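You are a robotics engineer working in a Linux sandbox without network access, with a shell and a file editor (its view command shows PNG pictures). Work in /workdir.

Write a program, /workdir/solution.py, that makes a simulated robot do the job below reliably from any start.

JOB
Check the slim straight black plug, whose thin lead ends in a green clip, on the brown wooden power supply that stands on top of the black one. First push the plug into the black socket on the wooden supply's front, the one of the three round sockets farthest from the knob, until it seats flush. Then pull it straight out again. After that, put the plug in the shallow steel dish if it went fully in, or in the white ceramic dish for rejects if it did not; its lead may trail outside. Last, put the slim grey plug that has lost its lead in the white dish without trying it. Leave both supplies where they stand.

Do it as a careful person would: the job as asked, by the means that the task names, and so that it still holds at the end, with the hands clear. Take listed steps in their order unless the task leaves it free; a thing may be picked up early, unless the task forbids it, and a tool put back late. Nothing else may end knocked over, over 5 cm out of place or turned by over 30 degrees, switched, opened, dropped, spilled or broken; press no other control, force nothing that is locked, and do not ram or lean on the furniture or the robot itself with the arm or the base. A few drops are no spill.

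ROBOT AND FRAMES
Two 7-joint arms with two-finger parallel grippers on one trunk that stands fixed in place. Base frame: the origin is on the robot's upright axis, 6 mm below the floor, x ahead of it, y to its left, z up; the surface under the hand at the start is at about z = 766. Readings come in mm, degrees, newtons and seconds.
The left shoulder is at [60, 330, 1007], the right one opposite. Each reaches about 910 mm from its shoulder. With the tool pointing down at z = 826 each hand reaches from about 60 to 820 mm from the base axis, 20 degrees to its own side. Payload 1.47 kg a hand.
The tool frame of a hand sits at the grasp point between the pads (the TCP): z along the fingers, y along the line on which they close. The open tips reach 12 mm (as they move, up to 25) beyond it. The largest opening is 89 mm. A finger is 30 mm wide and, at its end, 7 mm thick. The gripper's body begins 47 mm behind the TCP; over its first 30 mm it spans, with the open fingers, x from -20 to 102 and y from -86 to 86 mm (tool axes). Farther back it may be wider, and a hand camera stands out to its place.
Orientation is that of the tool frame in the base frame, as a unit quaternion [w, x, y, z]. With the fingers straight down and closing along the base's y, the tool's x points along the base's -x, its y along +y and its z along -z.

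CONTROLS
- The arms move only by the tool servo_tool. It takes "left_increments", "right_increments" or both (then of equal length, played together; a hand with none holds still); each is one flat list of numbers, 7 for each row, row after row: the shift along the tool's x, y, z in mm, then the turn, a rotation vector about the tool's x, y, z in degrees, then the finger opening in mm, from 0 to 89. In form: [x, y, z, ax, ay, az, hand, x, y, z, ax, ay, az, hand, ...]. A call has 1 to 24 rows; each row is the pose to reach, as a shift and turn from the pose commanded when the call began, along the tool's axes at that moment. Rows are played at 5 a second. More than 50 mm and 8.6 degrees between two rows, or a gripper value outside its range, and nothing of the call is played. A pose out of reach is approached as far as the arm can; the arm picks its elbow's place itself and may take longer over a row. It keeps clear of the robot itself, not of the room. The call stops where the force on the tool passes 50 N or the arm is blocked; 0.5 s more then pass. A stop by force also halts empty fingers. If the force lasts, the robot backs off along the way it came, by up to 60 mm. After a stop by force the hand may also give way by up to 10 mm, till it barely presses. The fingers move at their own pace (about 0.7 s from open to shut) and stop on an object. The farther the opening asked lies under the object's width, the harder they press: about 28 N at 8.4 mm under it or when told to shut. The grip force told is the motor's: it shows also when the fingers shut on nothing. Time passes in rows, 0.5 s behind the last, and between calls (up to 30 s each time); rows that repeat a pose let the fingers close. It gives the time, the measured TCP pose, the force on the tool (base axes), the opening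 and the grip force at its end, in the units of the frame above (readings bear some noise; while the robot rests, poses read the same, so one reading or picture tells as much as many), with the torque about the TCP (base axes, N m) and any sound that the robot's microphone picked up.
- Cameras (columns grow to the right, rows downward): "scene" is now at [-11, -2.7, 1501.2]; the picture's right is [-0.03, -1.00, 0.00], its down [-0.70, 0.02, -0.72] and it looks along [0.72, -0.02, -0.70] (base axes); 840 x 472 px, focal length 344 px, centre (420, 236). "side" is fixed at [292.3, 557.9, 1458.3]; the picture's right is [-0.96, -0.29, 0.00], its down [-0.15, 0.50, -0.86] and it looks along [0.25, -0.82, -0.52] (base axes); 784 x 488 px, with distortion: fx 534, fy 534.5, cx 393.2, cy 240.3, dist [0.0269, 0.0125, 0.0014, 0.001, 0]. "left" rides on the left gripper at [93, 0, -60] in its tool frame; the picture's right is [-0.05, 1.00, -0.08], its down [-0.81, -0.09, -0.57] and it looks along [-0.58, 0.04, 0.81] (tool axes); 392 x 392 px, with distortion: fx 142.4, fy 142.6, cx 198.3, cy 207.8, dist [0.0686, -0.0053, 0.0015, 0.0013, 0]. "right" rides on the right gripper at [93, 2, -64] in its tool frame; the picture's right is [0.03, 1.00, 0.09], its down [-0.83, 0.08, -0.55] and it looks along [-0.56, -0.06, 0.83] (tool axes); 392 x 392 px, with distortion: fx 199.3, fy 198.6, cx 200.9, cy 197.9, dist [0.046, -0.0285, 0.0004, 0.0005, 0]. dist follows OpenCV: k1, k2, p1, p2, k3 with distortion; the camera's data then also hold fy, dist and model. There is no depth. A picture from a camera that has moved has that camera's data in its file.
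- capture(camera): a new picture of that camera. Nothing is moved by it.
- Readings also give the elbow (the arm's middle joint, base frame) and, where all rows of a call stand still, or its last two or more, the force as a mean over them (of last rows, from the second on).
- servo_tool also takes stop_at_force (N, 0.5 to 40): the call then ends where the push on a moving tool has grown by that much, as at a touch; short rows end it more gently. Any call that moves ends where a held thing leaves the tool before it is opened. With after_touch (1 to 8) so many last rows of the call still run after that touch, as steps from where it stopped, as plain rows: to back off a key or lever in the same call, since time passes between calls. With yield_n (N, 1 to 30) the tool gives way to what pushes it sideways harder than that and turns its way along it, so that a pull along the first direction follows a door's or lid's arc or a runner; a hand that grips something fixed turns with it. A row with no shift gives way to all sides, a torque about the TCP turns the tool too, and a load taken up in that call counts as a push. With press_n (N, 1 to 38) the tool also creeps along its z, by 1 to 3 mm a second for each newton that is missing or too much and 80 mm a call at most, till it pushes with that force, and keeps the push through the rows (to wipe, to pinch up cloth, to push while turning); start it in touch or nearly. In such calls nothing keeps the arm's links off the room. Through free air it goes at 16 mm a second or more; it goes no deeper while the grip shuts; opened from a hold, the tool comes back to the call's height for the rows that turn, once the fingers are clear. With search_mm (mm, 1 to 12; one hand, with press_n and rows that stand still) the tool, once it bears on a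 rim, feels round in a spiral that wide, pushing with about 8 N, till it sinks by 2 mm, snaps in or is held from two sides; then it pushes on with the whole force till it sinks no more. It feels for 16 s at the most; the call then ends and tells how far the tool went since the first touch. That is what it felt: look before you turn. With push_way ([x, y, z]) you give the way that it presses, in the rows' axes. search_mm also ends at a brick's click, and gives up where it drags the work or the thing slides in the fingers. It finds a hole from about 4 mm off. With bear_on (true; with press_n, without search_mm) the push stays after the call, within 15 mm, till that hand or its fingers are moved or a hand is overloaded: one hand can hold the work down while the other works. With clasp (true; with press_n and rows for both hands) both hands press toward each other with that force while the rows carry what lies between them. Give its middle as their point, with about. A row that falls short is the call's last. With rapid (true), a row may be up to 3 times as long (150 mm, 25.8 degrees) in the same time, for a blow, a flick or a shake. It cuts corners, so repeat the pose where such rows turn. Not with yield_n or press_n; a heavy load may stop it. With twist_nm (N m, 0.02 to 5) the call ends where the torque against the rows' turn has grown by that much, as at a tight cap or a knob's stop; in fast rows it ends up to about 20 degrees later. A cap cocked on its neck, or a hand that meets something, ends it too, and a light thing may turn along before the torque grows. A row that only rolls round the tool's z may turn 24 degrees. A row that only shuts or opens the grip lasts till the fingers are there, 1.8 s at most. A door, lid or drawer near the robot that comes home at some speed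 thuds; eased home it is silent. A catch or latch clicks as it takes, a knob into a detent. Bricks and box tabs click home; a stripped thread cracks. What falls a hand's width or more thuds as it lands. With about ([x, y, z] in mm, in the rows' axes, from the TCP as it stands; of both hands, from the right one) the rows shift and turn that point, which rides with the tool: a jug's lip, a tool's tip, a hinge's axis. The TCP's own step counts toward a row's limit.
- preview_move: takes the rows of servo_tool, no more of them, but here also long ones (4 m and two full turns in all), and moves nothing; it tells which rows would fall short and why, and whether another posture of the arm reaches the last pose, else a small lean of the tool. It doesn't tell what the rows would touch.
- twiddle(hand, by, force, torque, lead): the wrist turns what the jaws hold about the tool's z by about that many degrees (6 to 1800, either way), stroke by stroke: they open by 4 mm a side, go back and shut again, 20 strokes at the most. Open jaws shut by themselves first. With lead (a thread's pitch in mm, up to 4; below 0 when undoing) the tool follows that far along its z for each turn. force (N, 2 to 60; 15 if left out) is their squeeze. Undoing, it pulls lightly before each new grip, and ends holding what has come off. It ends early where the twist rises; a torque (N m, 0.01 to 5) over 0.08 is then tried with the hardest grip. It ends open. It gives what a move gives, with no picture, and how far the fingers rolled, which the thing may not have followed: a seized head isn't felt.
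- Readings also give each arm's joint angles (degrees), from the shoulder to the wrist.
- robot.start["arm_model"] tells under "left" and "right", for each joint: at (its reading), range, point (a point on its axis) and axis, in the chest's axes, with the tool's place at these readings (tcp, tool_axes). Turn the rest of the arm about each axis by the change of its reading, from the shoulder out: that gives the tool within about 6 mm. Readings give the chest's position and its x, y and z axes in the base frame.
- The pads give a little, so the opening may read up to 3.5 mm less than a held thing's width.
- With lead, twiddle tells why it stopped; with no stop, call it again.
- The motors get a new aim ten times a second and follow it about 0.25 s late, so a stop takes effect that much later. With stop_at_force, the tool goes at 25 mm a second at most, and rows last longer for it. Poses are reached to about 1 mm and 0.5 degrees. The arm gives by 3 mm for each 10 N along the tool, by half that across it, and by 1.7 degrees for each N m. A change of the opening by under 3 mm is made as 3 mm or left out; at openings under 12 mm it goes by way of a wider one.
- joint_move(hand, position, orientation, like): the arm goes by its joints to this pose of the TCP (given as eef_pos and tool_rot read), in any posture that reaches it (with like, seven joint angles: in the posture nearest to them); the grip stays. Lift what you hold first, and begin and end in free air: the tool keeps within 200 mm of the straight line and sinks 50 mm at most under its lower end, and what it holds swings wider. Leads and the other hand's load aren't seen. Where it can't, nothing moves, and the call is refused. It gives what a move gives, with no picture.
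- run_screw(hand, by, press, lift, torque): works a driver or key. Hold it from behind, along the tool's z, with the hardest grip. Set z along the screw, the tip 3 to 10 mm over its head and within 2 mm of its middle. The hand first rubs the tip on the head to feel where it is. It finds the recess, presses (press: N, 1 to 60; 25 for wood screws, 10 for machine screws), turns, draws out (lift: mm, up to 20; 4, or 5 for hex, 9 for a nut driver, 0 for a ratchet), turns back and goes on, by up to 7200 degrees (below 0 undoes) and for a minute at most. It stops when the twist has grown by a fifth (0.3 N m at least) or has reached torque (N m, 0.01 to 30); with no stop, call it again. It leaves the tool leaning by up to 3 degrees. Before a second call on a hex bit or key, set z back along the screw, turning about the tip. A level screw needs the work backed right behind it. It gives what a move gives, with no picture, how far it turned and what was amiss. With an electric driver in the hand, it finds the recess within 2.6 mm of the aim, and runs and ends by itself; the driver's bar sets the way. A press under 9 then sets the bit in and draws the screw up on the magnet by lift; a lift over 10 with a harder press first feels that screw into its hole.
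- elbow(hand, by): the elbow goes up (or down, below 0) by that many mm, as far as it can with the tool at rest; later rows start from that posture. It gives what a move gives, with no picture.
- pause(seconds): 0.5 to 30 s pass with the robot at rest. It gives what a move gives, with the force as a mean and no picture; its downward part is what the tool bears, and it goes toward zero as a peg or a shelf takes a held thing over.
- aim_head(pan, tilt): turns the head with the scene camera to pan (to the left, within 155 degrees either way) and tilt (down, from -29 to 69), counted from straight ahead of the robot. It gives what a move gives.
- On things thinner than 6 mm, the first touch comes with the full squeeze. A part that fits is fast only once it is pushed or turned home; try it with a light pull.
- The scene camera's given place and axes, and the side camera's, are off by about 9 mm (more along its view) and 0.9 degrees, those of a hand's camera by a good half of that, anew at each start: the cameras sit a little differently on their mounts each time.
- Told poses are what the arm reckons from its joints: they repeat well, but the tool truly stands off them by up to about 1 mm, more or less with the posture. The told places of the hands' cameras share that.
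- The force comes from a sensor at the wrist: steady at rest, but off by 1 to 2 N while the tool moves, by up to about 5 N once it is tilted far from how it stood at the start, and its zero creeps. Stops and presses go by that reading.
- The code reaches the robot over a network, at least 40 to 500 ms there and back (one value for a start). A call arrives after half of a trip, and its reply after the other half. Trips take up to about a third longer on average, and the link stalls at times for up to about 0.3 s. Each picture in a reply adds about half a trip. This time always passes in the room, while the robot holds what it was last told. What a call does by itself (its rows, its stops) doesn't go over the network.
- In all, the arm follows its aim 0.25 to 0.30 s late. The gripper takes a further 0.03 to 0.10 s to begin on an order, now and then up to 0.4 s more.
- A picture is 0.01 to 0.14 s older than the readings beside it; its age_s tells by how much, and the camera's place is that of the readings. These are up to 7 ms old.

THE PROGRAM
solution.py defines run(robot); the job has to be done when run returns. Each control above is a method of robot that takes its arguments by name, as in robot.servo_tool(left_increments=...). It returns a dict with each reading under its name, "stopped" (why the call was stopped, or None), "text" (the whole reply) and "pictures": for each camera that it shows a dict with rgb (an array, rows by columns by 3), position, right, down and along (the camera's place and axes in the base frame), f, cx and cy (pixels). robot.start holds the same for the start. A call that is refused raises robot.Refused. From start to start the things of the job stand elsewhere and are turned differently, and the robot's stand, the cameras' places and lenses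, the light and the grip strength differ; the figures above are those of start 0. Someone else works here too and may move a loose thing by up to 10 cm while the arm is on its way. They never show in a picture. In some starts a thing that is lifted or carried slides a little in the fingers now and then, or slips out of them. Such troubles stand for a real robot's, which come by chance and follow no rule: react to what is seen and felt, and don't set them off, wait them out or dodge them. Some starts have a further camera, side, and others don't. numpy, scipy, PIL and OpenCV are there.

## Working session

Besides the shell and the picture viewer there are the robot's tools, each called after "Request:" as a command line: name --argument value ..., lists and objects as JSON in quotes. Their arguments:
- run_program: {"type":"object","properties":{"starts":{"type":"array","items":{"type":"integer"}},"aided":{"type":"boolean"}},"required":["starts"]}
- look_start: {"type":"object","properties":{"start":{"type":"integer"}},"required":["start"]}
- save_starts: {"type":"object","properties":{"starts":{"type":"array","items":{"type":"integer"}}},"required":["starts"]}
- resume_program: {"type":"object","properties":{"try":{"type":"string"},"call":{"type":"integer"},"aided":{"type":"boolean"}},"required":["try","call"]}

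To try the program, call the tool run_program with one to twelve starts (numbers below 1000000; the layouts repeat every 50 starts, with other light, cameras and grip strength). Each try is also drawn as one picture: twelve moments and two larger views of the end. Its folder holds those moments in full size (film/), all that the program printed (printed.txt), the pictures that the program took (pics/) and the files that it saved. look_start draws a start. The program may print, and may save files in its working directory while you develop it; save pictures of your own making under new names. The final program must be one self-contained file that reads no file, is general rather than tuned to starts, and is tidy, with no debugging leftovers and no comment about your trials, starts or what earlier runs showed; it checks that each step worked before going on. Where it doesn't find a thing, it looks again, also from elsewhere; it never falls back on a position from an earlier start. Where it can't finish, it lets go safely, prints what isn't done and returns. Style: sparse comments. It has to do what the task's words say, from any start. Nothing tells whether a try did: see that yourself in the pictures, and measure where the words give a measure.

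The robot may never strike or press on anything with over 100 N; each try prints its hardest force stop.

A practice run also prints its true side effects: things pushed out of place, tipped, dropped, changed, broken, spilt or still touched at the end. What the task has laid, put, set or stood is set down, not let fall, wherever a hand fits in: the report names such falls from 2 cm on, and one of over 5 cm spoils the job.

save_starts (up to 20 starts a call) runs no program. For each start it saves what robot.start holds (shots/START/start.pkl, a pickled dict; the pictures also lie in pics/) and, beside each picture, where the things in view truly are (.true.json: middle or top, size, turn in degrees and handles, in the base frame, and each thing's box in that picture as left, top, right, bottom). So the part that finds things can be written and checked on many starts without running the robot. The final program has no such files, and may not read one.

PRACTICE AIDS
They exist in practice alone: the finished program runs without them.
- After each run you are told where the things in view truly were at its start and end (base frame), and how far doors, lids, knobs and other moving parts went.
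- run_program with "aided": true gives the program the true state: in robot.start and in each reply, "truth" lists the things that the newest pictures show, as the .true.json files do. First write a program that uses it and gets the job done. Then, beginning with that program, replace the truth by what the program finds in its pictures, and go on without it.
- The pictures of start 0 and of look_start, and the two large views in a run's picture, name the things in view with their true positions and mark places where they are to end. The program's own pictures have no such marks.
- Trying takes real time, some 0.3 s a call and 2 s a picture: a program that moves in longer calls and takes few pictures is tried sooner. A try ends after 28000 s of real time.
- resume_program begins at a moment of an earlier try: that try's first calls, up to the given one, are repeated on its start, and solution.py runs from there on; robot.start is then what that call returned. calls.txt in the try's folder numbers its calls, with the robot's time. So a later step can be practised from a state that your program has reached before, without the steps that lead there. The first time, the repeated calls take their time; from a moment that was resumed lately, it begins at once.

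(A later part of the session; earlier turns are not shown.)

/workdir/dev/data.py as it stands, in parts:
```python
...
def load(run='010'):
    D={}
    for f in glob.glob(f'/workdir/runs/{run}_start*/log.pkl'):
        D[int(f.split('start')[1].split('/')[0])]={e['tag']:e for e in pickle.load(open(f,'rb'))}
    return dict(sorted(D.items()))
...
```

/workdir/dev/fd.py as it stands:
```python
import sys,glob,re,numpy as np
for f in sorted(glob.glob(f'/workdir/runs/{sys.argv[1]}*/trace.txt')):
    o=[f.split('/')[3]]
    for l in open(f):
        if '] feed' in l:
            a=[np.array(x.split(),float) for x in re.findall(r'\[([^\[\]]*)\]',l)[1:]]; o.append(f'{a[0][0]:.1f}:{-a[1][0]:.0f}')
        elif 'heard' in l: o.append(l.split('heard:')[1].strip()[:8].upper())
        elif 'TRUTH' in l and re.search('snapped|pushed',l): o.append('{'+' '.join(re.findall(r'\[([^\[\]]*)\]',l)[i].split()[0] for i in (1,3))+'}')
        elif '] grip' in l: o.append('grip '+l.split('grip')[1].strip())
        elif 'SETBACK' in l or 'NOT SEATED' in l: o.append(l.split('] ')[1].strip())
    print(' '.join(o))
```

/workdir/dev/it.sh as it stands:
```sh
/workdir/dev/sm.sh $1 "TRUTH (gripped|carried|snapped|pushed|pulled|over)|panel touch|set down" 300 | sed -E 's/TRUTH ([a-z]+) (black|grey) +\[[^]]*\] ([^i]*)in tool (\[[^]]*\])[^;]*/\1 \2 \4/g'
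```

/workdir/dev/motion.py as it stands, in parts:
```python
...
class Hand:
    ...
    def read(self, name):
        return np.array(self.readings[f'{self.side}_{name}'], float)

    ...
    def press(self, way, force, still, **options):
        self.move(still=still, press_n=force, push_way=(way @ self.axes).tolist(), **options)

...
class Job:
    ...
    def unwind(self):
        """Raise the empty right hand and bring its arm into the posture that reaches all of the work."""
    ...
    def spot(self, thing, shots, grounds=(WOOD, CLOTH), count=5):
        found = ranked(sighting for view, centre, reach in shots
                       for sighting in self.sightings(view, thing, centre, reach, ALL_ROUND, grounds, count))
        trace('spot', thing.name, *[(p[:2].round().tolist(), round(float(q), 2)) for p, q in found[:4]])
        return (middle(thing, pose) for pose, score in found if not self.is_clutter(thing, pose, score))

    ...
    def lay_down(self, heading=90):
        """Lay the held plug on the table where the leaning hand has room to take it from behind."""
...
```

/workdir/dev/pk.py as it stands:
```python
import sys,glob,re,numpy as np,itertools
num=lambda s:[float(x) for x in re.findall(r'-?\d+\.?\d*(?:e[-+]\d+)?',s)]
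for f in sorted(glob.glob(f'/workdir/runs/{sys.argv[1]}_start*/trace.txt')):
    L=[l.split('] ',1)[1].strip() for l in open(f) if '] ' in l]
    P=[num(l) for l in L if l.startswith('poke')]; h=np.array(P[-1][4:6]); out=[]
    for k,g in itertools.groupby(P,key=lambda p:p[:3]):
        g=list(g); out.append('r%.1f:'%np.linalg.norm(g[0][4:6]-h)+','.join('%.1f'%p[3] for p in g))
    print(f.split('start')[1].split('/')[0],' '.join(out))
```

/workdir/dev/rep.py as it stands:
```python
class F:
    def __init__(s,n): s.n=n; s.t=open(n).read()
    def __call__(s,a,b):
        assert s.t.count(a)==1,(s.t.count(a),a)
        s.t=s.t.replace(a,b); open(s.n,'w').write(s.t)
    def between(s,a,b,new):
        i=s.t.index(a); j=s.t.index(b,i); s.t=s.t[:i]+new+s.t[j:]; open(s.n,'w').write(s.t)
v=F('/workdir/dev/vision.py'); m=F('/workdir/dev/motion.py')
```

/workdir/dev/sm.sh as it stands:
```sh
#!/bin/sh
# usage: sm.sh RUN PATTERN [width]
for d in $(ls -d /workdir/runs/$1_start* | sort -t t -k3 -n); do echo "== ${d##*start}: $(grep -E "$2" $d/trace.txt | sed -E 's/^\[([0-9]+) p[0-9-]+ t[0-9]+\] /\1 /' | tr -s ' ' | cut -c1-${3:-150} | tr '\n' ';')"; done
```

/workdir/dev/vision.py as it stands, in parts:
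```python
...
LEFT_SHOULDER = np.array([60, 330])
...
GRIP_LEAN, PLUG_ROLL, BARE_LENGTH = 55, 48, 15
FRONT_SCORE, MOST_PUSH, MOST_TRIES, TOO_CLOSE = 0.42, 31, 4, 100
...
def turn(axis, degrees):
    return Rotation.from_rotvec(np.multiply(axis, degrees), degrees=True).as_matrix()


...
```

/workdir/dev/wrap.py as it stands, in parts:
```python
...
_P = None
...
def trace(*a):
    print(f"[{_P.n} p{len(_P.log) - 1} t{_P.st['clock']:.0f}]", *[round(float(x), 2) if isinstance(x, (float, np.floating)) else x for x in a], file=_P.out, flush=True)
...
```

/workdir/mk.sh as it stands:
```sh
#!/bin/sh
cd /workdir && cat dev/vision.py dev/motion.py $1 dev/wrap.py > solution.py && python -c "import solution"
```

```bash
cd /workdir && python dev/fd.py 031; python dev/pk.py 031; sh dev/it.sh 031; dev/sm.sh 031 "in dish"
```

```text
031_start114 grip 7.6 27.7 10.4:3 10.5:5 10.4:9 10.5:11 10.6:12 10.6:16 10.7:18 10.8:19 10.9:22 12.0:23 12.1:24 12.4:26 13.6:26 13.8:28 13.9:28 15.2:31 15.4:32 {718.0, 814.0,} 15.1:28 15.0:24 14.3:20 14.1:18 13.8:14 13.6:12 13.6:8 13.5:5 13.7:2 13.6:-2 11.5:-1 9.2:-1 6.6:-0 4.2:0 1.6:-0 -5.7:-0 -12.1:-0 NOT SEATED grip 7.1 27.8 11.1:2 11.1:6 11.2:8 11.2:11 11.4:12 11.6:13 11.8:16 12.3:18 12.4:18 12.9:21 13.2:23 SNAP 14.3:22 14.7:24 {720.0, 814.0,} 14.5:20 14.1:15 14.1:12 13.9:10 14.0:6 13.9:4 grip 7.1 27.6 15.9:-7 15.8:-14 15.7:-17 POP 6.1:1 3.1:-0 0.8:-0 -6.0:-0 -13.3:-0 SETBACK the right hand did not reach [293. -83. 852.] SETBACK the right hand did not reach [294. -82. 852.] SETBACK the right hand did not reach [292. -83. 852.] SETBACK the right hand did not reach [291. -82. 852.] SETBACK the right hand did not reach [292. -82. 852.] SETBACK the right hand did not reach [292. -81. 852.] SETBACK the right hand did not reach [475. -40. 849.] SETBACK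 the right hand did not reach [475. -40. 849.] SETBACK the right hand did not reach [475. -40. 849.] SETBACK the right hand did not reach [475. -40. 849.] SETBACK the right hand did not reach [475. -40. 849.] SETBACK the right hand did not reach [475. -40. 849.]
031_start118 grip 7.4 27.9 9.9:3 10.0:6 10.0:9 10.1:11 10.1:13 10.1:16 10.6:18 10.7:19 11.0:23 12.4:24 12.8:20 13.5:25 13.9:26 15.9:25 16.0:28 16.9:28 17.1:29 17.8:33 {725.0, 824.0,} 17.4:27 17.2:23 16.7:20 16.4:15 16.5:13 16.2:10 16.0:6 15.8:4 15.7:-0 14.4:-1 12.5:-2 10.0:-0 7.5:-0 4.8:-0 2.4:-0 -0.4:-0 -6.8:-0 -13.8:-0 NOT SEATED grip 7.4 27.8 NOT SEATED SETBACK the right hand did not reach [478. -16. 836.] NOT SEATED SETBACK the right hand did not reach [478. -16. 836.] SETBACK the grey plug is no longer seen where it was grip 8.6 27.7
031_start157 grip 7.2 27.5 11.1:3 11.2:6 11.2:9 11.4:12 11.5:15 11.5:16 11.4:18 11.6:20 11.9:22 12.1:23 SNAP 13.9:24 14.2:25 {802.0, 891.0,} 14.5:20 14.7:15 14.7:11 14.7:7 14.8:4 grip 7.2 28.1 18.7:-6 18.5:-11 18.3:-14 POP 10.0:-0 6.5:-0 4.2:-0 1.4:-0 -5.6:-0 -12.8:-0 grip 8.5 28.0
031_start160 grip 6.8 27.5 8.7:3 8.7:5 8.8:8 9.0:10 SNAP 9.9:10 9.9:11 {749.0, 840.0,} 10.0:7 10.0:3 grip 7.6 27.1 21.3:-5 21.3:-11 POP 14.1:-1 10.3:-0 8.2:0 5.6:-0 3.7:0 0.9:0 -5.7:0 -12.8:-0 grip 8.3 28.2
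114 r8.1:0.6,0.6 r0.1:10.4 r7.8:1.3,1.3 r0.8:2.2,11.0
118 r9.3:1.2,1.3 r3.1:5.2,9.8 r10.3:0.7,0.5 r2.6:1.0 r2.9:1.0 r3.8:1.0 r3.7:1.1 r3.3:1.0 r4.7:1.3 r1.2:1.3 r1.3:1.2 r4.9:1.4 r5.2:1.6 r3.6:1.8,1.9,2.0 r3.9:1.6 r5.4:1.8,1.8,1.8 r4.1:2.2,2.2,2.3 r2.8:2.2,2.2,2.2 r6.2:2.5,2.6,2.7 r4.9:2.5,2.5,2.4 r7.4:2.9,2.9,2.8 r5.4:2.9,2.9,3.0 r5.4:2.9,3.0,3.1 r6.2:3.1,3.1,3.1 r3.5:3.6,3.6,3.7 r1.6:3.6,3.7,3.6 r4.0:3.5,3.6,4.0 r7.3:4.1,4.3,4.3 r6.0:4.2,4.4,4.4 r6.9:4.9,5.1,5.1 r3.2:4.8,4.7,4.9 r6.4:5.1,5.2,5.1 r9.3:2.8,2.8 r3.4:3.3,3.3,3.4 r3.5:3.5,3.6,3.3 r3.7:3.4,3.5,3.4 r2.9:3.6,3.7,3.7 r4.9:3.7,3.9,4.0 r2.7:3.9,4.1,4.3 r1.5:4.0,4.2,4.4 r4.1:4.3,4.5,4.5 r3.6:4.2,4.3,4.3 r4.4:4.7,5.0,5.1 r5.5:4.5,4.6,4.8 r5.8:4.7,4.9,4.9 r5.5:4.6,5.0,5.1 r0.8:4.7,4.7,4.7 r2.1:4.9,4.9,5.2 r4.0:5.0,5.2,5.3 r5.7:5.1,5.3,5.5 r3.7:4.8,5.0,4.9 r1.6:5.0,5.0,5.3 r5.5:5.5,5.6,5.7 r5.1:5.6,5.8,5.8 r6.6:5.9,5.9,6.0 r3.3:6.3,6.4,6.3 r1.9:6.2,6.3,6.3 r6.5:6.3,6.4,6.6 r5.0:6.4,6.5,6.5 r10.3:3.7,3.8 r3.1:3.5 r2.5:3.5 r3.9:3.8 r4.1:3.8 r2.7:3.8 r4.6:3.7 r3.2:3.7 r1.1:3.9 r4.9:4.0 r4.4:4.0 r4.9:4.2,4.4,4.4 r4.7:4.1 r5.5:4.5,4.6,4.5 r5.8:4.3 r4.5:4.5,4.7,4.8 r1.8:4.5 r6.6:4.6 r1.2:4.5 r3.5:4.7 r5.7:4.7 r3.1:4.6 r6.0:5.0,5.1,5.2 r3.6:4.9 r4.8:4.9 r6.1:5.0 r5.9:5.2 r2.2:5.2 r0.0:5.0
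157 r8.4:1.7,1.8 r1.3:1.9 r0.0:11.0
160 r6.5:0.1,0.1 r0.8:0.8,8.6
== 114: 41 gripped black [-7.18 0.24 27.17];54 carried black [-8.05 0. 27.05];80 pushed black [-8.13 -0.41 27.19];105 over black [-8.05 -0.82 28.07];108 set down [-0.08 -0.01 0.47];123 gripped black [-5.18 -0.87 32.03];136 carried black [-4.24 -0.09 31.65];158 pushed black [-5.01 -0.13 31.85];168 panel touch 6.14;171 gripped black [-0.43 -0.48 25.93];
== 118: 41 gripped black [-8.05 0.34 26.87];54 carried black [-7.49 -0.27 27.09];82 pushed black [-7.74 0.36 27.05];108 over black [-9.15 0.77 27.54];111 set down [-0.32 0.34 1.01];126 gripped black [-9.05 0.67 25.82];139 carried black [-8.97 0.49 25.92];323 carried black [-8.55 0.91 24.52];512 carried black [-7.77 -0.06 24.65];654 over black [-8.24 -0.4 24.63];657 set down [ 0.32 0.41 -8.37];689 gripped grey [ 0.28 -0.13 20.5 ];696 over grey [ 0.18 0.07 20.8 ];698 set down [ 0.55 1.22 10.04];
== 157: 41 gripped black [-2.37 0.45 34.29];54 carried black [-2.36 -0.19 34.56];78 pushed black [-1.99 -0.03 33.88];87 panel touch 9.95;90 gripped black [-0.07 -0.46 26.61];111 over black [-0.29 0.08 27.67];114 set down [ 0.4 -0.08 1.57];134 gripped grey [ 0.85 -0.32 20.9 ];141 over grey [ 0.23 -0.03 20.6 ];144 set down [-0.02 -0.13 1.34];
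== 160: 41 gripped black [-2.06 -0.05 35.52];54 carried black [-1.94 0.43 37.44];69 pushed black [-1.21 0.35 39.15];74 panel touch 13.23;77 gripped black [-1.13 0.34 25.09];99 over black [-1.78 -0.62 25.39];102 set down [-0.5 0.31 1.17];122 gripped grey [ 0.64 -0.29 21.6 ];129 over grey [ 0.89 -0.22 20.9 ];132 set down [0.49 0.51 1.24];
== 114: 
== 118: 664 in dish black plug white dish 1.26;705 in dish grey plug white dish 1.77;711 in dish black plug white dish 1.18;717 in dish grey plug white dish 1.77;
== 157: 121 in dish black plug steel dish 1.41;151 in dish grey plug white dish 1.81;158 in dish black plug steel dish 1.45;164 in dish grey plug white dish 1.78;
== 160: 109 in dish black plug steel dish 1.38;139 in dish grey plug white dish 1.83;145 in dish black plug steel dish 1.37;151 in dish grey plug white dish 1.82;
```

```bash
cd /workdir && cat dev/jt.py; python dev/jt.py runs/031_start114 | awk '$1>=176 && $1<=200' | cut -c1-200; grep -E "^\[(18[3-9]|19[0-2]) " runs/031_start114/trace.txt | cut -c1-300
```

```text
import pickle,sys,numpy as np
J=pickle.load(open(f'/workdir/runs/{sys.argv[1]}/joints.pkl','rb')); h=sys.argv[2] if len(sys.argv)>2 else 'right'; last=np.zeros(7)
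for n,f,d in J:
    (p,R),q,e=d[h]; q=np.array(q)
    if abs(q-last).max()>12: print(n,f,p.astype(int),(R[:,2]*100).astype(int),'q',q.astype(int),'e',np.array(e).astype(int)); last=q
[185 p27 t281] turned down [   4.    62.8   82.9   61.8  113.8  -87.5 -159.1]
[187 p28 t284] locate steel dish [286.  -62.  767.1] 1.1
[190 p28 t286] SETBACK the right hand did not reach [293. -83. 852.]
[192 p29 t287] locate steel dish [287.  -61.5 767.1] 1.05Traceback (most recent call last):
  File "/workdir/dev/jt.py", line 2, in <module>
    J=pickle.load(open(f'/workdir/runs/{sys.argv[1]}/joints.pkl','rb')); h=sys.argv[2] if len(sys.argv)>2 else 'right'; last=np.zeros(7)
                  ~~~~^^^^^^^^^^^^^^^^^^^^^^^^^^^^^^^^^^^^^^^^^^^^^^^^
FileNotFoundError: [Errno 2] No such file or directory: '/workdir/runs/runs/031_start114/joints.pkl'
```

```bash
cd /workdir && grep -E "refit|left press|TRUTH carried|front" runs/031_start118/trace.txt | cut -c1-200; grep "\] poke" runs/031_start118/trace.txt | head -40 | cut -c1-90 | awk '{$1=$2=$3=$4=$5=$6="";print}' | tr -s ' ' | tr '\n' ';'; grep -B4 -m1 "did not reach" runs/031_start118/trace.txt | cut -c1-300
```

```text
[12 p4 t20] front [728.65  11.38 910.06   0.36] 0.68
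[49 p14 t98] left press 25.34 [-5.7  3.2 26.3] [-0.48  1.41  4.3 ]
[54 p17 t101]    TRUTH carried black [683.0, 11.0, 911.0] -90.0 90 in tool [-7.49 -0.27 27.09] fresh supply [814.0, -33.0, 928.0] -91.0
[54 p17 t101] refit [729.28  11.71 909.77   0.36] 0.63
[134 p22 t238] left press 25.32 [-7.7  2.8 26.2] [-2.5  -1.11  4.59]
[139 p25 t242]    TRUTH carried black [683.0, 11.0, 909.0] -91.0 92 in tool [-8.97  0.49 25.92] fresh supply [823.0, -28.0, 928.0] -88.0
[139 p25 t242] refit [735.78  10.42 914.6    0.36] 0.56
[318 p25 t544] left press 25.11 [-5.4  3.2 25.3] [-1.06  0.9  -0.03]
[323 p28 t548]    TRUTH carried black [688.0, 9.0, 915.0] -97.0 103 in tool [-8.55  0.91 24.52] fresh supply [826.0, -28.0, 928.0] -89.0
[323 p28 t548] refit [739.14  12.08 915.37   0.36] 0.55
[507 p28 t872] left press 25.04 [-6.4  4.  25. ] [-1.26 -0.12 -0.91]
[512 p31 t876]    TRUTH carried black [692.0, 11.0, 917.0] -98.0 105 in tool [-7.77 -0.06 24.65] fresh supply [829.0, -29.0, 928.0] -90.0
[512 p31 t876] refit [743.09  13.61 913.82   0.36] 0.59
 0] [ 1.24 7.66 -0.45] [-1.2 0.4 0.7]; 0] [ 1.34 7.76 -0.95] [-1.4 0.3 0.8]; 1] [ 5.15 -0.96 0.26] [-0.1 -0.8 0.3]; 1] [ 9.82 -0.83 0.23] [-1.8 -0.9 0.7]; 0] [0.71 8.58 0.23] [-1.4 0.1 0.3]; 0] [ 0.51 8.58 -0.37] [-1.4 0. 0.7]; 1] [ 0.97 0.19 -0.67] [-1.2 0.4 0.5]; 2] [ 1.03 -0.37 -0.05] [-1.1 0.1 0.2]; 3] [ 1.03 -1.17 0.95] [-1.4 0.1 0.7]; 4] [1.09 1.1 0.02] [-1.3 0.1 0.6]; 5] [ 0.98 1.49 -1.07] [-1.2 0.1 0.4]; 6] [1.33 0.95 1.33] [-1.3 0.1 0.4]; 7] [ 1.31 -1.75 -1.67] [-1.4 0.3 0.5]; 8] [ 1.22 0.05 -2.77] [-1.3 0.3 0.4]; 9] [1.41 0.11 1.82] [-1. 0.5 -0.1]; 10] [ 1.55 -1.59 2.33] [-1.4 0. 0.4]; 11] [ 1.83 -2.71 0.49] [-1.5 -0.2 0.6]; 11] [ 1.93 -2.41 0.19] [-2.2 -0.6 0.5]; 11] [ 2.04 -2.21 0.09] [-2.3 -0.6 0.3]; 12] [ 1.65 2.59 -2.1 ] [-1.2 0.1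 -0.4]; 13] [ 1.84 3.44 -0.22] [-1.6 0.1 0.4]; 13] [ 1.84 3.34 -0.12] [-2.3 -0.4 0.2]; 13] [1.84 3.14 0.68] [-1.9 0. 0.1]; 14] [ 2.18 -2.65 1.09] [-1.2 -0.1 0.4]; 14] [ 2.25 -2.57 0.88] [-2.1 -0.5 0.4]; 14] [ 2.27 -2.59 1.06] [-2.4 -0.6 0. ]; 15] [ 2.21 1.46 -2.98] [-1.4 -0.1 -0.3]; 15] [ 2.22 1.11 -2.22] [-2.2 -0.3 0.5]; 15] [ 2.23 1.38 -2.98] [-1.8 -0.3 0.6]; 16] [ 2.53 -2.53 3.2 ] [-1.5 0.2 0.2]; 16] [ 2.63 -2.53 2.9 ] [-2. -0.1 0.5]; 16] [ 2.69 -2.78 3.03] [-2.4 -0.6 0.1]; 17] [ 2.53 3.12 -0.61] [-1.7 0. -0.4]; 17] [ 2.52 3.08 -0.37] [-2.2 -0.1 0.3]; 17] [ 2.37 3.16 -1.31] [-2. -0.1 0.5]; 18] [ 2.92 -0.62 4.54] [-1.7 -0.1 0.6]; 18] [ 2.89 -0.39 3.95] [-1.8 -0.1 0.3]; 18] [ 2.79 -0.39 3.35] [-1.9 -0.2 0.8]; 19] [ 2.91 -3.38 2.11] [-1.7 -0.2 0.5]; 19] [ 2.9 -3.45 1.86] [-1.7 -0.1 0.6];[301 p25 t498] poke [0, 0, 29] [ 5.25  4.93 -0.42] [-2.  -0.1  0.8]
[302 p25 t501] poke [0, 0, 29] [ 5.14  5.05 -0.87] [-1.7 -0.2  0.8]
[308 p25 t519] turned down [   9.    65.9   82.6   54.1  110.6  -88.7 -161.6]
[308 p25 t519] NOT SEATED
[311 p25 t523] SETBACK the right hand did not reach [478. -16. 836.]
```

```bash
cd /workdir && python dev/jt.py 031_start114 | awk '$1>=29 && $1<=190' | cut -c1-150; grep -h "turned down" runs/0{18,19,22,24,26,27,30}*/trace.txt | sed 's/.*down//' | tr -d '[]' | python -c "
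import sys,numpy as np
a=np.loadtxt(sys.stdin); print(len(a),a.min(0),a.max(0))"; python - <<'EOF'
import glob,re,numpy as np,pickle
R=[]
for f in glob.glob('/workdir/runs/02[2-8]*/trace.txt'):
    t=open(f).read(); a=re.search(r'\] front \[([^\]]*)\]',t); b=re.search(r'left press ([\d.]+) \[([^\]]*)\]',t)
    if a and b: R.append([*np.array(a[1].split(),float)[:2],float(b[1]),*np.array(b[2].split(),float)])
R=np.array(sorted(R,key=lambda r:r[2])); np.set_printoptions(precision=1,suppress=True,linewidth=200); print(R[::2].T)
Q=[]
for f in glob.glob('/workdir/runs/02[2-8]*/joints.pkl'):
    J=pickle.load(open(f,'rb')); q=[d['right'][1] for n,fn,d in J if 'aim_pin' in fn or 'go' in fn or 'feed' in fn or 'shift' in fn]
    if q: Q.append((min(abs(x[5]) for x in q),min(x[5] for x in q),f.split('/')[3][9:]))
print(sorted(Q)[:12])
EOF
```

```text
30 move/unwind [ 410 -198 1000] [  3  25 -96] q [-85  64 121 134 -44  78 -22] e [ 126 -577 1158]
31 move/look_down [475 -96 878] [  0  54 -84] q [-65  73  91 131 -59  51 -31] e [ 225 -563 1090]
34 move/go [474 -34 838] [  1  82 -56] q [-61  89  77 132 -67  29 -37] e [ 244 -563  998]
43 move/rise [473 -34 937] [  0  81 -57] q [-63  85  91 133 -58  37 -33] e [ 237 -567 1032]
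44 move/go [524 -21 938] [ 84  36 -37] q [ -5  30  55 142  33 -62  18] e [ 238 -303 1244]
50 move/go [614 -27 938] [ 84  36 -38] q [ -6  36  49 128  27 -51  14] e [ 263 -312 1223]
55 move/go [677 -22 936] [ 84  36 -38] q [ -3  41  44 115  26 -44  10] e [ 284 -306 1200]
98 move/try_black [524 -21 938] [ 84  36 -38] q [ -4  29  53 142  32 -61  21] e [ 232 -299 1248]
103 move/try_black [524 -21 958] [ 12  12 -98] q [-23  20  62 108 -20  53   2] e [ 191 -336 1273]
104 move/go [474 -34 848] [  0  82 -56] q [-57  65  74 136 -25  14 -65] e [ 251 -532 1113]
112 move/unwind [ 410 -201  999] [  4  25 -96] q [-102   45  127  137  -25   65  -39] e [  58 -520 1236]
113 move/look_down [474 -95 876] [  0  54 -84] q [-64  43  85 135 -22  31 -56] e [ 193 -492 1216]
116 move/go [473 -38 839] [ -3  81 -57] q [-57  67  73 135 -24  17 -69] e [ 252 -534 1108]
125 move/rise [472 -40 937] [ -4  81 -57] q [-64  62  89 135 -19  27 -62] e [ 219 -542 1142]
126 move/go [519 -19 936] [ 84  36 -38] q [-19  62  81 138  33 -80 -12] e [ 325 -370 1137]
132 move/go [609 -27 937] [ 84  36 -38] q [-21  62  77 125  32 -65 -18] e [ 325 -380 1133]
137 move/go [675 -25 936] [ 84  36 -38] q [-18  63  73 112  33 -56 -22] e [ 329 -368 1126]
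180 move/try_black [518 -19 936] [ 84  37 -38] q [-20  59  79 139  33 -78  -9] e [ 318 -369 1148]
185 move/try_black [519 -19 955] [ 12  12 -98] q [   4   62   82   61  113  -87 -159] e [ 319 -259 1134]
186 move/look_down [ 356 -113  895] [ -7  46 -88] q [ -33  105  120  132   99  -94 -175] e [ 327 -451  954]
53 [-53.   15.2  23.3  92.3 -74.2  49.6 -10.3] [ 12.6  71.9 106.7 117.2  -6.   89.7  32.1]
[[ 783.8  809.3  804.6  813.   791.9  816.3  810.9  782.6  785.1  776.8  771.7  746.7  768.2  711.5  724.   724.4  722.8  723.2  721.7]
 [-179.7  -97.3  -98.7  -78.2  -85.9  -30.9  -37.   -36.7  -21.2  -26.8  -29.9  -70.9   11.5  -89.   -51.6  -18.5  -17.8    7.8   35.3]
 [  21.3   21.9   22.    22.    22.4   22.5   22.6   23.2   23.4   23.5   23.6   23.7   24.2   24.3   24.5   25.    25.1   25.4   25.9]
 [   5.6   -0.4   -0.2    0.7   -1.    -2.3    0.4   -3.9   -1.4   -2.2   -3.8   -1.4   -3.7   -3.4   -4.3   -6.    -2.5   -6.9   -5.4]
 [  -2.4    0.6    1.     1.2    0.5    2.2    1.     2.3    1.     1.6    2.1    0.2    1.7    2.2    2.2    3.7    0.4    3.1    2. ]
 [  19.8   21.6   20.5   22.8   21.8   23.3   22.1   24.4   23.4   23.3   23.9   24.3   24.6   24.9   26.2   27.1   23.    26.6   24.7]]
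[(2.6, -2.6, '64'), (2.7, -60.4, '102'), (3.6, -68.9, '159'), (3.6, -3.6, '61'), (4.3, -62.0, '112'), (4.7, -53.4, '62'), (4.8, 4.8, '114'), (6.0, -63.3, '118'), (6.8, -55.8, '156'), (7.8, -7.8, '54'), (8.5, -55.3, '157'), (9.3, -52.8, '116')]
```

```bash
cd /workdir/dev && python - <<'EOF'
from rep import *
v("ELBOW_OUT = [-80, 60, 100, 125, -50, 80, -35]","ELBOW_OUT = [-85, 65, 122, 135, -44, 78, -23]")
v("0.42, 31, 4, 100","0.42, 28, 4, 100")
m('''"""Raise the empty right hand and bring''','''"""Raise the right hand and bring''')
m("ELBOW_OUT).max() > 45:","ELBOW_OUT).max() > 8:")
m("""        if hand.load and hand.load.lean == GRIP_LEAN:
            return
""","")
m("""            if not self.seated and self.tries < MOST_TRIES:
                trace('NOT SEATED')
                self.lay_down()
""","""            trace('SEATED' if self.seated else 'NOT SEATED')
""")
m("""        for _ in range(6):
            try:
                step()
""","""        for attempt in range(7):
            try:
                if attempt:
                    self.unwind()
                step()
""")
m("""        reach = spot[:2] - LEFT_SHOULDER
        heading = np.degrees(np.arctan2(reach[1], reach[0]))
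""","""        x, y = spot[:2] - LEFT_SHOULDER
        reach, heading = np.hypot(x, y), np.degrees(np.arctan2(y, x))
""")
m("""            # A stretched arm pushes outward as it bears down, so the push leans back a little.
            for moment in (19500, 17000, 15000):
                force = min(moment / np.linalg.norm(reach), 26)
                hand.press(turn(Z, heading) @ turn(Y, 6) @ -Z, force, 11, bear_on=True)
""","""            # The arm pushes outward as it bears down, so the push leans back a little.
            down = turn(Z, heading) @ turn(Y, np.interp(reach, [750, 930], [12, 5])) @ -Z
            for moment in (19500, 17000, 15000):
                force = min(moment / reach, 26)
                hand.press(down, force, 11, bear_on=True)
""")
EOF
cat > x8.py <<'EOF'


# fault injection: first try with too short a grip; in one layout also a flipped wrist while holding
_take = Job.take_black
def _t(self):
    global BARE_LENGTH, ELBOW_OUT
    x = _P.start['truth']; x = x['things'] if isinstance(x, dict) else x
    x = int([t for t in x if t['name'] == 'straight black plug'][0]['centre'][0])
    BARE_LENGTH = 10 if self.tries == 0 else 15
    old = ELBOW_OUT
    if x == 474 and self.tries: ELBOW_OUT = [-102, 45, 127, 137, -25, 65, -39]
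    _take(self)
    ELBOW_OUT = old
Job.take_black = _t
EOF
cd .. && ./mk.sh dev/x8.py
```

```text
(no output)
```

Request:
run_program --starts '[114,118,119]' --aided true

```text
start 114: the program ran to its end; ended at 333 s after 257 calls; force stops 0; side effects: wood plug black is still touched; thin lead black is still touched; picture: runs/032_start114/film.png
truly, at the start (base frame, mm): straight black plug middle [474.0, -17.0, 772.0], turned 0.0 degrees; wooden power supply middle [807.0, -64.0, 941.0], turned -93.0 degrees; steel parts dish middle [285.0, -63.0, 777.0], turned 37.0 degrees; straight grey plug middle [404.0, 76.0, 771.0], turned -88.0 degrees; white solvent dish middle [365.0, 147.0, 784.0], turned -96.0 degrees
truly, at the end (base frame, mm): straight black plug middle [431.0, -110.0, 914.0], turned 11.0 degrees; wooden power supply middle [808.0, -64.0, 941.0], turned -93.0 degrees; steel parts dish middle [285.0, -63.0, 777.0], turned 37.0 degrees; straight grey plug middle [404.0, 76.0, 771.0], turned -88.0 degrees; white solvent dish middle [365.0, 147.0, 784.0], turned -96.0 degrees; thin green-clip lead middle [488.0, -154.0, 837.0]; green test clip middle [392.0, -219.0, 772.0], turned -141.0 degrees; flux tub middle [544.0, -39.0, 784.0], turned -51.0 degrees; iron temperature wheel middle [627.0, -115.0, 786.0], turned to 25.0 degrees (shut -125.0, open 125.0); wooden supply knob middle [713.0, -101.0, 928.0], turned to -135.0 degrees (shut -135.0, open 135.0); soldering iron middle [687.0, -117.0, 779.0], turned 0.0 degrees; black meter lead middle [676.0, -180.0, 770.0]; voltage knob middle [712.0, -87.0, 818.0], turned to -135.0 degrees (shut -135.0, open 135.0); tweezer leaf middle [705.0, -182.0, 776.0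], turned to 3.2 degrees (shut 0.0, open 3.0); dc supply switch middle [713.0, -87.0, 788.0], turned to -12.0 degrees (shut -12.0, open 12.0); angled red plug middle [711.0, -54.0, 780.0], turned -90.0 degrees
truly, parts that move: wooden supply knob turns from -135 (shut) to 135 (open) degrees: -135 at the start, -135 to -135 on the way, -135 at the end; voltage knob turns from -135 (shut) to 135 (open) degrees: -135 at the start, -135 to -135 on the way, -135 at the end; tweezer leaf turns from 0 (shut) to 3 (open) degrees: 3.2 at the start, 3.2 to 3.2 on the way, 3.2 at the end; wooden supply switch turns from -12 (shut) to 12 (open) degrees: -12 at the start, -12 to -12 on the way, -12 at the end; iron temperature wheel turns from -125 (shut) to 125 (open) degrees: 25 at the start, 25 to 25 on the way, 25 at the end; dc supply switch turns from -12 (shut) to 12 (open) degrees: -12 at the start, -12 to -12 on the way, -12 at the end; nipper handle turns from 0 (shut) to 30 (open) degrees: 29.8 at the start, 29.8 to 29.8 on the way, 29.8 at the end; multimeter dial turns from -150 (shut) to 150 (open) degrees: -60 at the start, -60 to -60 on the way, -60 at the end
The black plug went fully in.
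Setback: the right hand did not reach [293. -82. 853.]
Setback: the right hand did not reach [293. -82. 853.]
Setback: the right hand did not reach [293. -82. 853.]
Setback: the right hand did not reach [293. -82. 853.]
Setback: the right hand did not reach [293. -82. 853.]
Setback: the right hand did not reach [293. -82. 853.]
Setback: the right hand did not reach [294. -82. 853.]
Setback: the right hand did not reach [475. -39. 849.]
Setback: the right hand did not reach [475. -39. 849.]
Setback: the right hand did not reach [475. -39. 849.]
Setback: the right hand did not reach [475. -39. 849.]
Setback: the right hand did not reach [475. -39. 849.]
Setback: the right hand did not reach [475. -39. 849.]
Setback: the right hand did not reach [475. -39. 849.]
Not done: put the black plug in its dish; put the grey plug in the white dish; see that both plugs are still in their dishes; let go and move clear.

start 118: the program ran to its end; ended at 603 s after 355 calls; force stops 1, the hardest at 50 N; side effects: none; picture: runs/032_start118/film.png
truly, at the start (base frame, mm): straight black plug middle [479.0, 0.0, 759.0], turned 2.0 degrees; wooden power supply middle [814.0, -33.0, 928.0], turned -91.0 degrees; steel parts dish middle [449.0, -198.0, 764.0], turned -78.0 degrees; straight grey plug middle [426.0, 78.0, 758.0], turned -79.0 degrees; white solvent dish middle [294.0, 13.0, 772.0], turned 163.0 degrees
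truly, at the end (base frame, mm): straight black plug middle [449.0, -199.0, 763.0], turned 12.0 degrees; wooden power supply middle [807.0, -24.0, 928.0], turned -85.0 degrees; steel parts dish middle [450.0, -198.0, 764.0], turned -78.0 degrees; straight grey plug middle [294.0, 13.0, 763.0], turned 17.0 degrees; white solvent dish middle [294.0, 13.0, 772.0], turned 163.0 degrees; green test clip middle [415.0, -166.0, 759.0], turned -137.0 degrees; thin green-clip lead middle [492.0, -207.0, 761.0]; iron temperature wheel middle [636.0, -91.0, 773.0], turned to 25.0 degrees (shut -125.0, open 125.0); flux tub middle [640.0, 7.0, 771.0], turned -137.0 degrees; wooden supply switch middle [721.0, -71.0, 948.0], turned to -12.0 degrees (shut -12.0, open 12.0); wooden supply knob middle [718.0, -75.0, 920.0], turned to -135.0 degrees (shut -135.0, open 135.0); soldering iron middle [696.0, -90.0, 767.0], turned 3.0 degrees; red supply lead middle [677.0, 68.0, 760.0]; voltage knob middle [720.0, -60.0, 805.0], turned to -135.0 degrees (shut -135.0, open 135.0); test pin lead middle [572.0, 235.0, 756.0]; black supply lead middle [672.0, 92.0, 758.0]
truly, parts that move: wooden supply switch turns from -12 (shut) to 12 (open) degrees: -12 at the start, -12 to -12 on the way, -12 at the end; wooden supply knob turns from -135 (shut) to 135 (open) degrees: -135 at the start, -135 to -135 on the way, -135 at the end; iron temperature wheel turns from -125 (shut) to 125 (open) degrees: 25 at the start, 25 to 25 on the way, 25 at the end; voltage knob turns from -135 (shut) to 135 (open) degrees: -135 at the start, -135 to -135 on the way, -135 at the end; dc supply switch turns from -12 (shut) to 12 (open) degrees: -12 at the start, -12 to -12 on the way, -12 at the end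; tweezer leaf turns from 0 (shut) to 3 (open) degrees: 3.2 at the start, 3.2 to 3.2 on the way, 3.2 at the end; nipper handle turns from 0 (shut) to 30 (open) degrees: 29.8 at the start, 29.8 to 29.8 on the way, 29.8 at the end
Setback: the black plug did not come out with the hand
The black plug went fully in.
Done.

start 119: the program ran to its end; ended at 472 s after 262 calls; force stops 0; side effects: none; picture: runs/032_start119/film.png
truly, at the start (base frame, mm): straight black plug middle [535.0, -150.0, 768.0], turned -7.0 degrees; wooden power supply middle [861.0, -235.0, 937.0], turned -100.0 degrees; steel parts dish middle [417.0, -398.0, 773.0], turned 174.0 degrees; straight grey plug middle [493.0, -61.0, 768.0], turned -109.0 degrees; white solvent dish middle [423.0, -38.0, 781.0], turned 77.0 degrees
truly, at the end (base frame, mm): straight black plug middle [855.0, -106.0, 768.0], turned -101.0 degrees; wooden power supply middle [875.0, -233.0, 937.0], turned -99.0 degrees; steel parts dish middle [417.0, -398.0, 773.0], turned 174.0 degrees; straight grey plug middle [493.0, -61.0, 768.0], turned -109.0 degrees; white solvent dish middle [423.0, -38.0, 781.0], turned 77.0 degrees; wooden supply switch middle [780.0, -258.0, 958.0], turned to -12.0 degrees (shut -12.0, open 12.0); wooden supply knob middle [776.0, -261.0, 930.0], turned to -135.0 degrees (shut -135.0, open 135.0); voltage knob middle [764.0, -246.0, 815.0], turned to -135.0 degrees (shut -135.0, open 135.0); flux tub middle [666.0, -144.0, 780.0], turned -64.0 degrees; thin green-clip lead middle [677.0, -199.0, 770.0]; iron temperature wheel middle [676.0, -265.0, 782.0], turned to 25.0 degrees (shut -125.0, open 125.0); dc power supply middle [840.0,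 -221.0, 833.0], turned -97.0 degrees; angled black plug middle [770.0, -184.0, 778.0], turned -97.0 degrees; angled red plug middle [767.0, -214.0, 778.0], turned -97.0 degrees; red supply lead middle [742.0, -113.0, 769.0]; soldering iron middle [736.0, -273.0, 776.0], turned -6.0 degrees
truly, parts that move: wooden supply switch turns from -12 (shut) to 12 (open) degrees: -12 at the start, -12 to -12 on the way, -12 at the end; wooden supply knob turns from -135 (shut) to 135 (open) degrees: -135 at the start, -135 to -135 on the way, -135 at the end; voltage knob turns from -135 (shut) to 135 (open) degrees: -135 at the start, -135 to -135 on the way, -135 at the end; iron temperature wheel turns from -125 (shut) to 125 (open) degrees: 25 at the start, 25 to 25 on the way, 25 at the end; dc supply switch turns from -12 (shut) to 12 (open) degrees: -12 at the start, -12 to -12 on the way, -12 at the end; tweezer leaf turns from 0 (shut) to 3 (open) degrees: 3.2 at the start, 3.2 to 3.2 on the way, 3.2 at the end; nipper handle turns from 0 (shut) to 30 (open) degrees: 29.8 at the start, 29.8 to 29.8 on the way, 29.8 at the end; multimeter power button slides from 0 (shut) to 2 (open) mm: -0 at the start, -0 to -0 on the way, -0 at the end
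Setback: the black plug did not come out with the hand
Setback: the hand cannot get at the black plug
Setback: the hand cannot get at the black plug
Setback: the hand cannot get at the black plug
Setback: the hand cannot get at the black plug
Setback: the hand cannot get at the black plug
Setback: the hand cannot get at the black plug
Not done: push the black plug in and pull it out; put the black plug in its dish; put the grey plug in the white dish; see that both plugs are still in their dishes.
```

```bash
cd /workdir && python dev/fd.py 032; dev/sm.sh 032 "left press|turned down|unwound|refit|SETBACK"
```

```text
032_start114 grip 7.6 28.3 10.1:4 10.2:6 10.1:7 10.1:12 10.2:14 10.2:15 10.2:19 10.3:20 10.3:21 10.7:25 10.8:26 11.0:28 {713.0, 808.0,} 10.8:24 10.8:18 10.8:15 10.9:10 10.9:7 10.9:3 10.9:1 10.9:-2 7.5:-0 5.6:-2 2.3:-0 -0.2:-0 -6.6:-1 -13.8:-0 NOT SEATED grip 7.1 27.8 10.6:4 10.7:5 10.8:9 10.8:11 10.6:12 10.7:14 10.8:18 10.9:19 11.0:20 11.2:22 SNAP 12.7:24 12.9:26 {715.0, 808.0,} 12.8:20 12.9:16 13.1:13 13.1:9 13.1:6 13.0:2 grip 7.1 27.7 13.1:-2 12.9:-9 12.8:-12 12.7:-15 12.3:-18 POP -0.9:-0 -8.8:-0 -14.9:-0 SETBACK the right hand did not reach [293. -82. 853.] SETBACK the right hand did not reach [293. -82. 853.] SETBACK the right hand did not reach [293. -82. 853.] SETBACK the right hand did not reach [293. -82. 853.] SETBACK the right hand did not reach [293. -82. 853.] SETBACK the right hand did not reach [293. -82. 853.] SETBACK the right hand did not reach [294. -82. 853.] SETBACK the right hand did not reach [475. -39. 849.] SETBACK the right hand did not reach [475. -39. 849.] SETBACK the right hand did not reach [475. -39. 849.] SETBACK the right hand did not reach [475. -39. 849.] SETBACK the right hand did not reach [475. -39. 849.] SETBACK the right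 hand did not reach [475. -39. 849.] SETBACK the right hand did not reach [475. -39. 849.]
032_start118 grip 7.4 27.8 9.3:4 9.2:6 9.3:10 9.3:11 9.3:15 9.4:17 9.4:17 9.5:22 9.6:23 10.1:25 10.9:24 11.8:27 12.7:30 {720.0, 819.0,} 12.6:24 12.7:19 12.7:14 12.7:10 12.7:7 12.2:4 11.8:-0 10.7:-1 9.0:-2 6.4:-0 3.4:-0 0.9:-0 -6.1:-0 -12.9:0 NOT SEATED grip 7.0 28.6 6.3:3 6.5:5 7.1:6 7.2:7 8.2:9 8.7:11 8.8:11 9.8:14 10.1:15 10.7:16 11.1:18 12.7:16 grip 0.0 22.1 grip 0.0 22.8 grip 0.0 22.7 grip 0.0 23.2 SETBACK the black plug did not come out with the hand grip 7.0 28.2 7.2:4 7.3:6 7.4:9 7.5:9 7.5:10 7.6:12 7.7:14 7.8:15 8.0:17 SNAP | S 13.6:3 13.6:5 {724.0, 822.0,} 13.7:2 grip 7.0 28.5 12.9:-5 11.4:-6 9.0:-5 6.9:-6 4.2:-5 1.2:-4 -3.4:-9 POP | ST -16.2:0 grip 8.6 28.2
032_start119 grip 7.6 28.0 10.2:5 10.1:6 10.2:10 10.2:11 10.2:15 10.2:17 10.2:19 10.3:21 10.4:23 10.7:27 12.1:26 14.8:24 14.9:25 16.7:25 16.8:27 17.7:27 19.2:29 {780.0, 872.0,} 19.1:22 18.9:17 18.9:14 18.6:10 18.4:6 18.4:4 18.0:-1 16.6:-1 14.2:-1 12.4:-2 9.7:-0 6.7:0 4.1:0 1.8:0 -4.9:-0 -11.6:-0 -18.5:-0 NOT SEATED grip 7.1 27.9 7.8:1 7.8:4 8.5:5 9.0:6 9.8:8 10.3:8 10.7:11 10.9:13 11.2:15 11.9:17 12.5:18 THUD grip 0.0 23.1 grip 0.0 22.4 grip 0.0 22.6 grip 0.0 22.7 SETBACK the black plug did not come out with the hand SETBACK the hand cannot get at the black plug SETBACK the hand cannot get at the black plug SETBACK the hand cannot get at the black plug SETBACK the hand cannot get at the black plug SETBACK the hand cannot get at the black plug SETBACK the hand cannot get at the black plug
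== 114: 15 unwound [-85.6 64.7 122. 134.8 -44.2 78.3 -23.3];49 left press 25.02 [ 2. -0.4 27.1] [-0.79 -0.34 2.54];54 refit [724.58 -18.31 922.11 -4.02] 0.66;95 turned down [-24. 19.9 63.3 108.5 -20.2 53.5 2.2];123 left press 25.02 [-0.5 0.9 26.4] [-1.3 0.59 3.65];128 refit [724.63 -18.09 922.14 -4.02] 0.68;177 turned down [ 4.1 61.9 81.7 61.9 114.7 -87. -159.7];182 SETBACK the right hand did not reach [293. -82. 853.];183 unwound [ -41.2 82.4 122.5 121. 114. -94.5 -175.5];188 SETBACK the right hand did not reach [293. -82. 853.];189 unwound [ -40.8 86.5 124. 123.7 113.1 -94.7 -175.6];194 SETBACK the right hand did not reach [293. -82. 853.];195 unwound [ -41. 86.1 124. 123.7 113.1 -94.8 -175.4];200 SETBACK the right hand did not reach [293. -82. 853.];201 unwound [ -41.6 84.4 123.8 122.3 113.9 -94.9 -175.3];206 SETBACK the right hand did not reach [293. -82. 853.];207 unwound [ -41. 86.3 124. 123.8 113. -94.7 -175.5];212 SETBACK the right hand did not reach [293. -82. 853.];213 unwound [ -41. 86.5 124.2 123.9 112.9 -94.8 -175.2];218 SETBACK the right hand did not reach [294. -82. 853.];221 SETBACK the right hand did not reach [475. -39. 849.];222 unwound [ -41. 84.6 123.8 121.8 113.3 -94.9 -175.4];225 SETBACK the right hand did not reach [475. -39. 849.];226 unwound [ -39.9 84.9 122.8 119.3 110.8 -94.7 -175.1];229 SETBACK the right hand did not reach [475. -39. 849.];230 unwound [ -40. 84. 122.5 118.6 111. -94.7 -175.3];233 SETBACK the right hand did not reach [475. -39. 849.];234 unwound [ -40. 84.1 122.5 118.6 110.7 -94.7 -175.2];237 SETBACK the right hand did not reach [475. -39. 849.];238 unwound [ -39.8 83.9 122.5 118.2 110.9 -94.8 -175.5];241 SETBACK the right hand did not reach [475. -39. 849.];242 unwound [ -39.9 84.2 122.5 118.2 110.9 -94.6 -175.5];245 SETBACK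 the right hand did not reach [475. -39. 849.];
== 118: 15 unwound [-85.8 64.3 122. 134.8 -44. 78.2 -23.1];49 left press 25.34 [ 1.5 0. 25.3] [-0.96 1.08 3.78];54 refit [729.1 11.48 909.97 0.37] 0.65;103 turned down [ -2.6 16.8 40.1 106.6 -11.5 50.9 -3.1];113 unwound [-85.6 64.6 121.9 134.8 -44.4 78.3 -23. ];132 left press 25.32 [-2. -0.5 26.1] [-2.83 -0.79 3.89];137 refit [731.4 9.28 912.16 0.37] 0.63;224 SETBACK the black plug did not come out with the hand;249 left press 25.23 [-1.7 -1. 24.9] [-3.75 -3.19 1.7 ];254 refit [734.84 10.07 912.16 0.37] 0.67;296 turned down [-31.5 47.8 85.7 103.5 -52.6 68.3 21.7];
== 119: 15 unwound [-85.5 64.6 121.8 134.7 -44.2 78.2 -23.1];50 left press 21.34 [ 4.3 -1.7 21. ] [-1.03 0.46 2.37];55 refit [ 783.46 -180.9 919.89 -10.26] 0.63;104 turned down [-49.5 30.1 76.8 107.7 -30.3 58.4 -7.6];114 unwound [-85.5 64.7 121.8 134.6 -44.1 78.4 -23.4];133 left press 21.32 [-2.9 -0.2 19.1] [-2.28 0.57 3.88];138 refit [ 790.75 -183.7 923.28 -10.26] 0.6;236 SETBACK the black plug did not come out with the hand;240 SETBACK the hand cannot get at the black plug;244 SETBACK the hand cannot get at the black plug;248 SETBACK the hand cannot get at the black plug;252 SETBACK the hand cannot get at the black plug;256 SETBACK the hand cannot get at the black plug;258 unwound [-85.6 64.6 121.9 134.7 -44.1 78.4 -23.4];261 SETBACK the hand cannot get at the black plug;
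```

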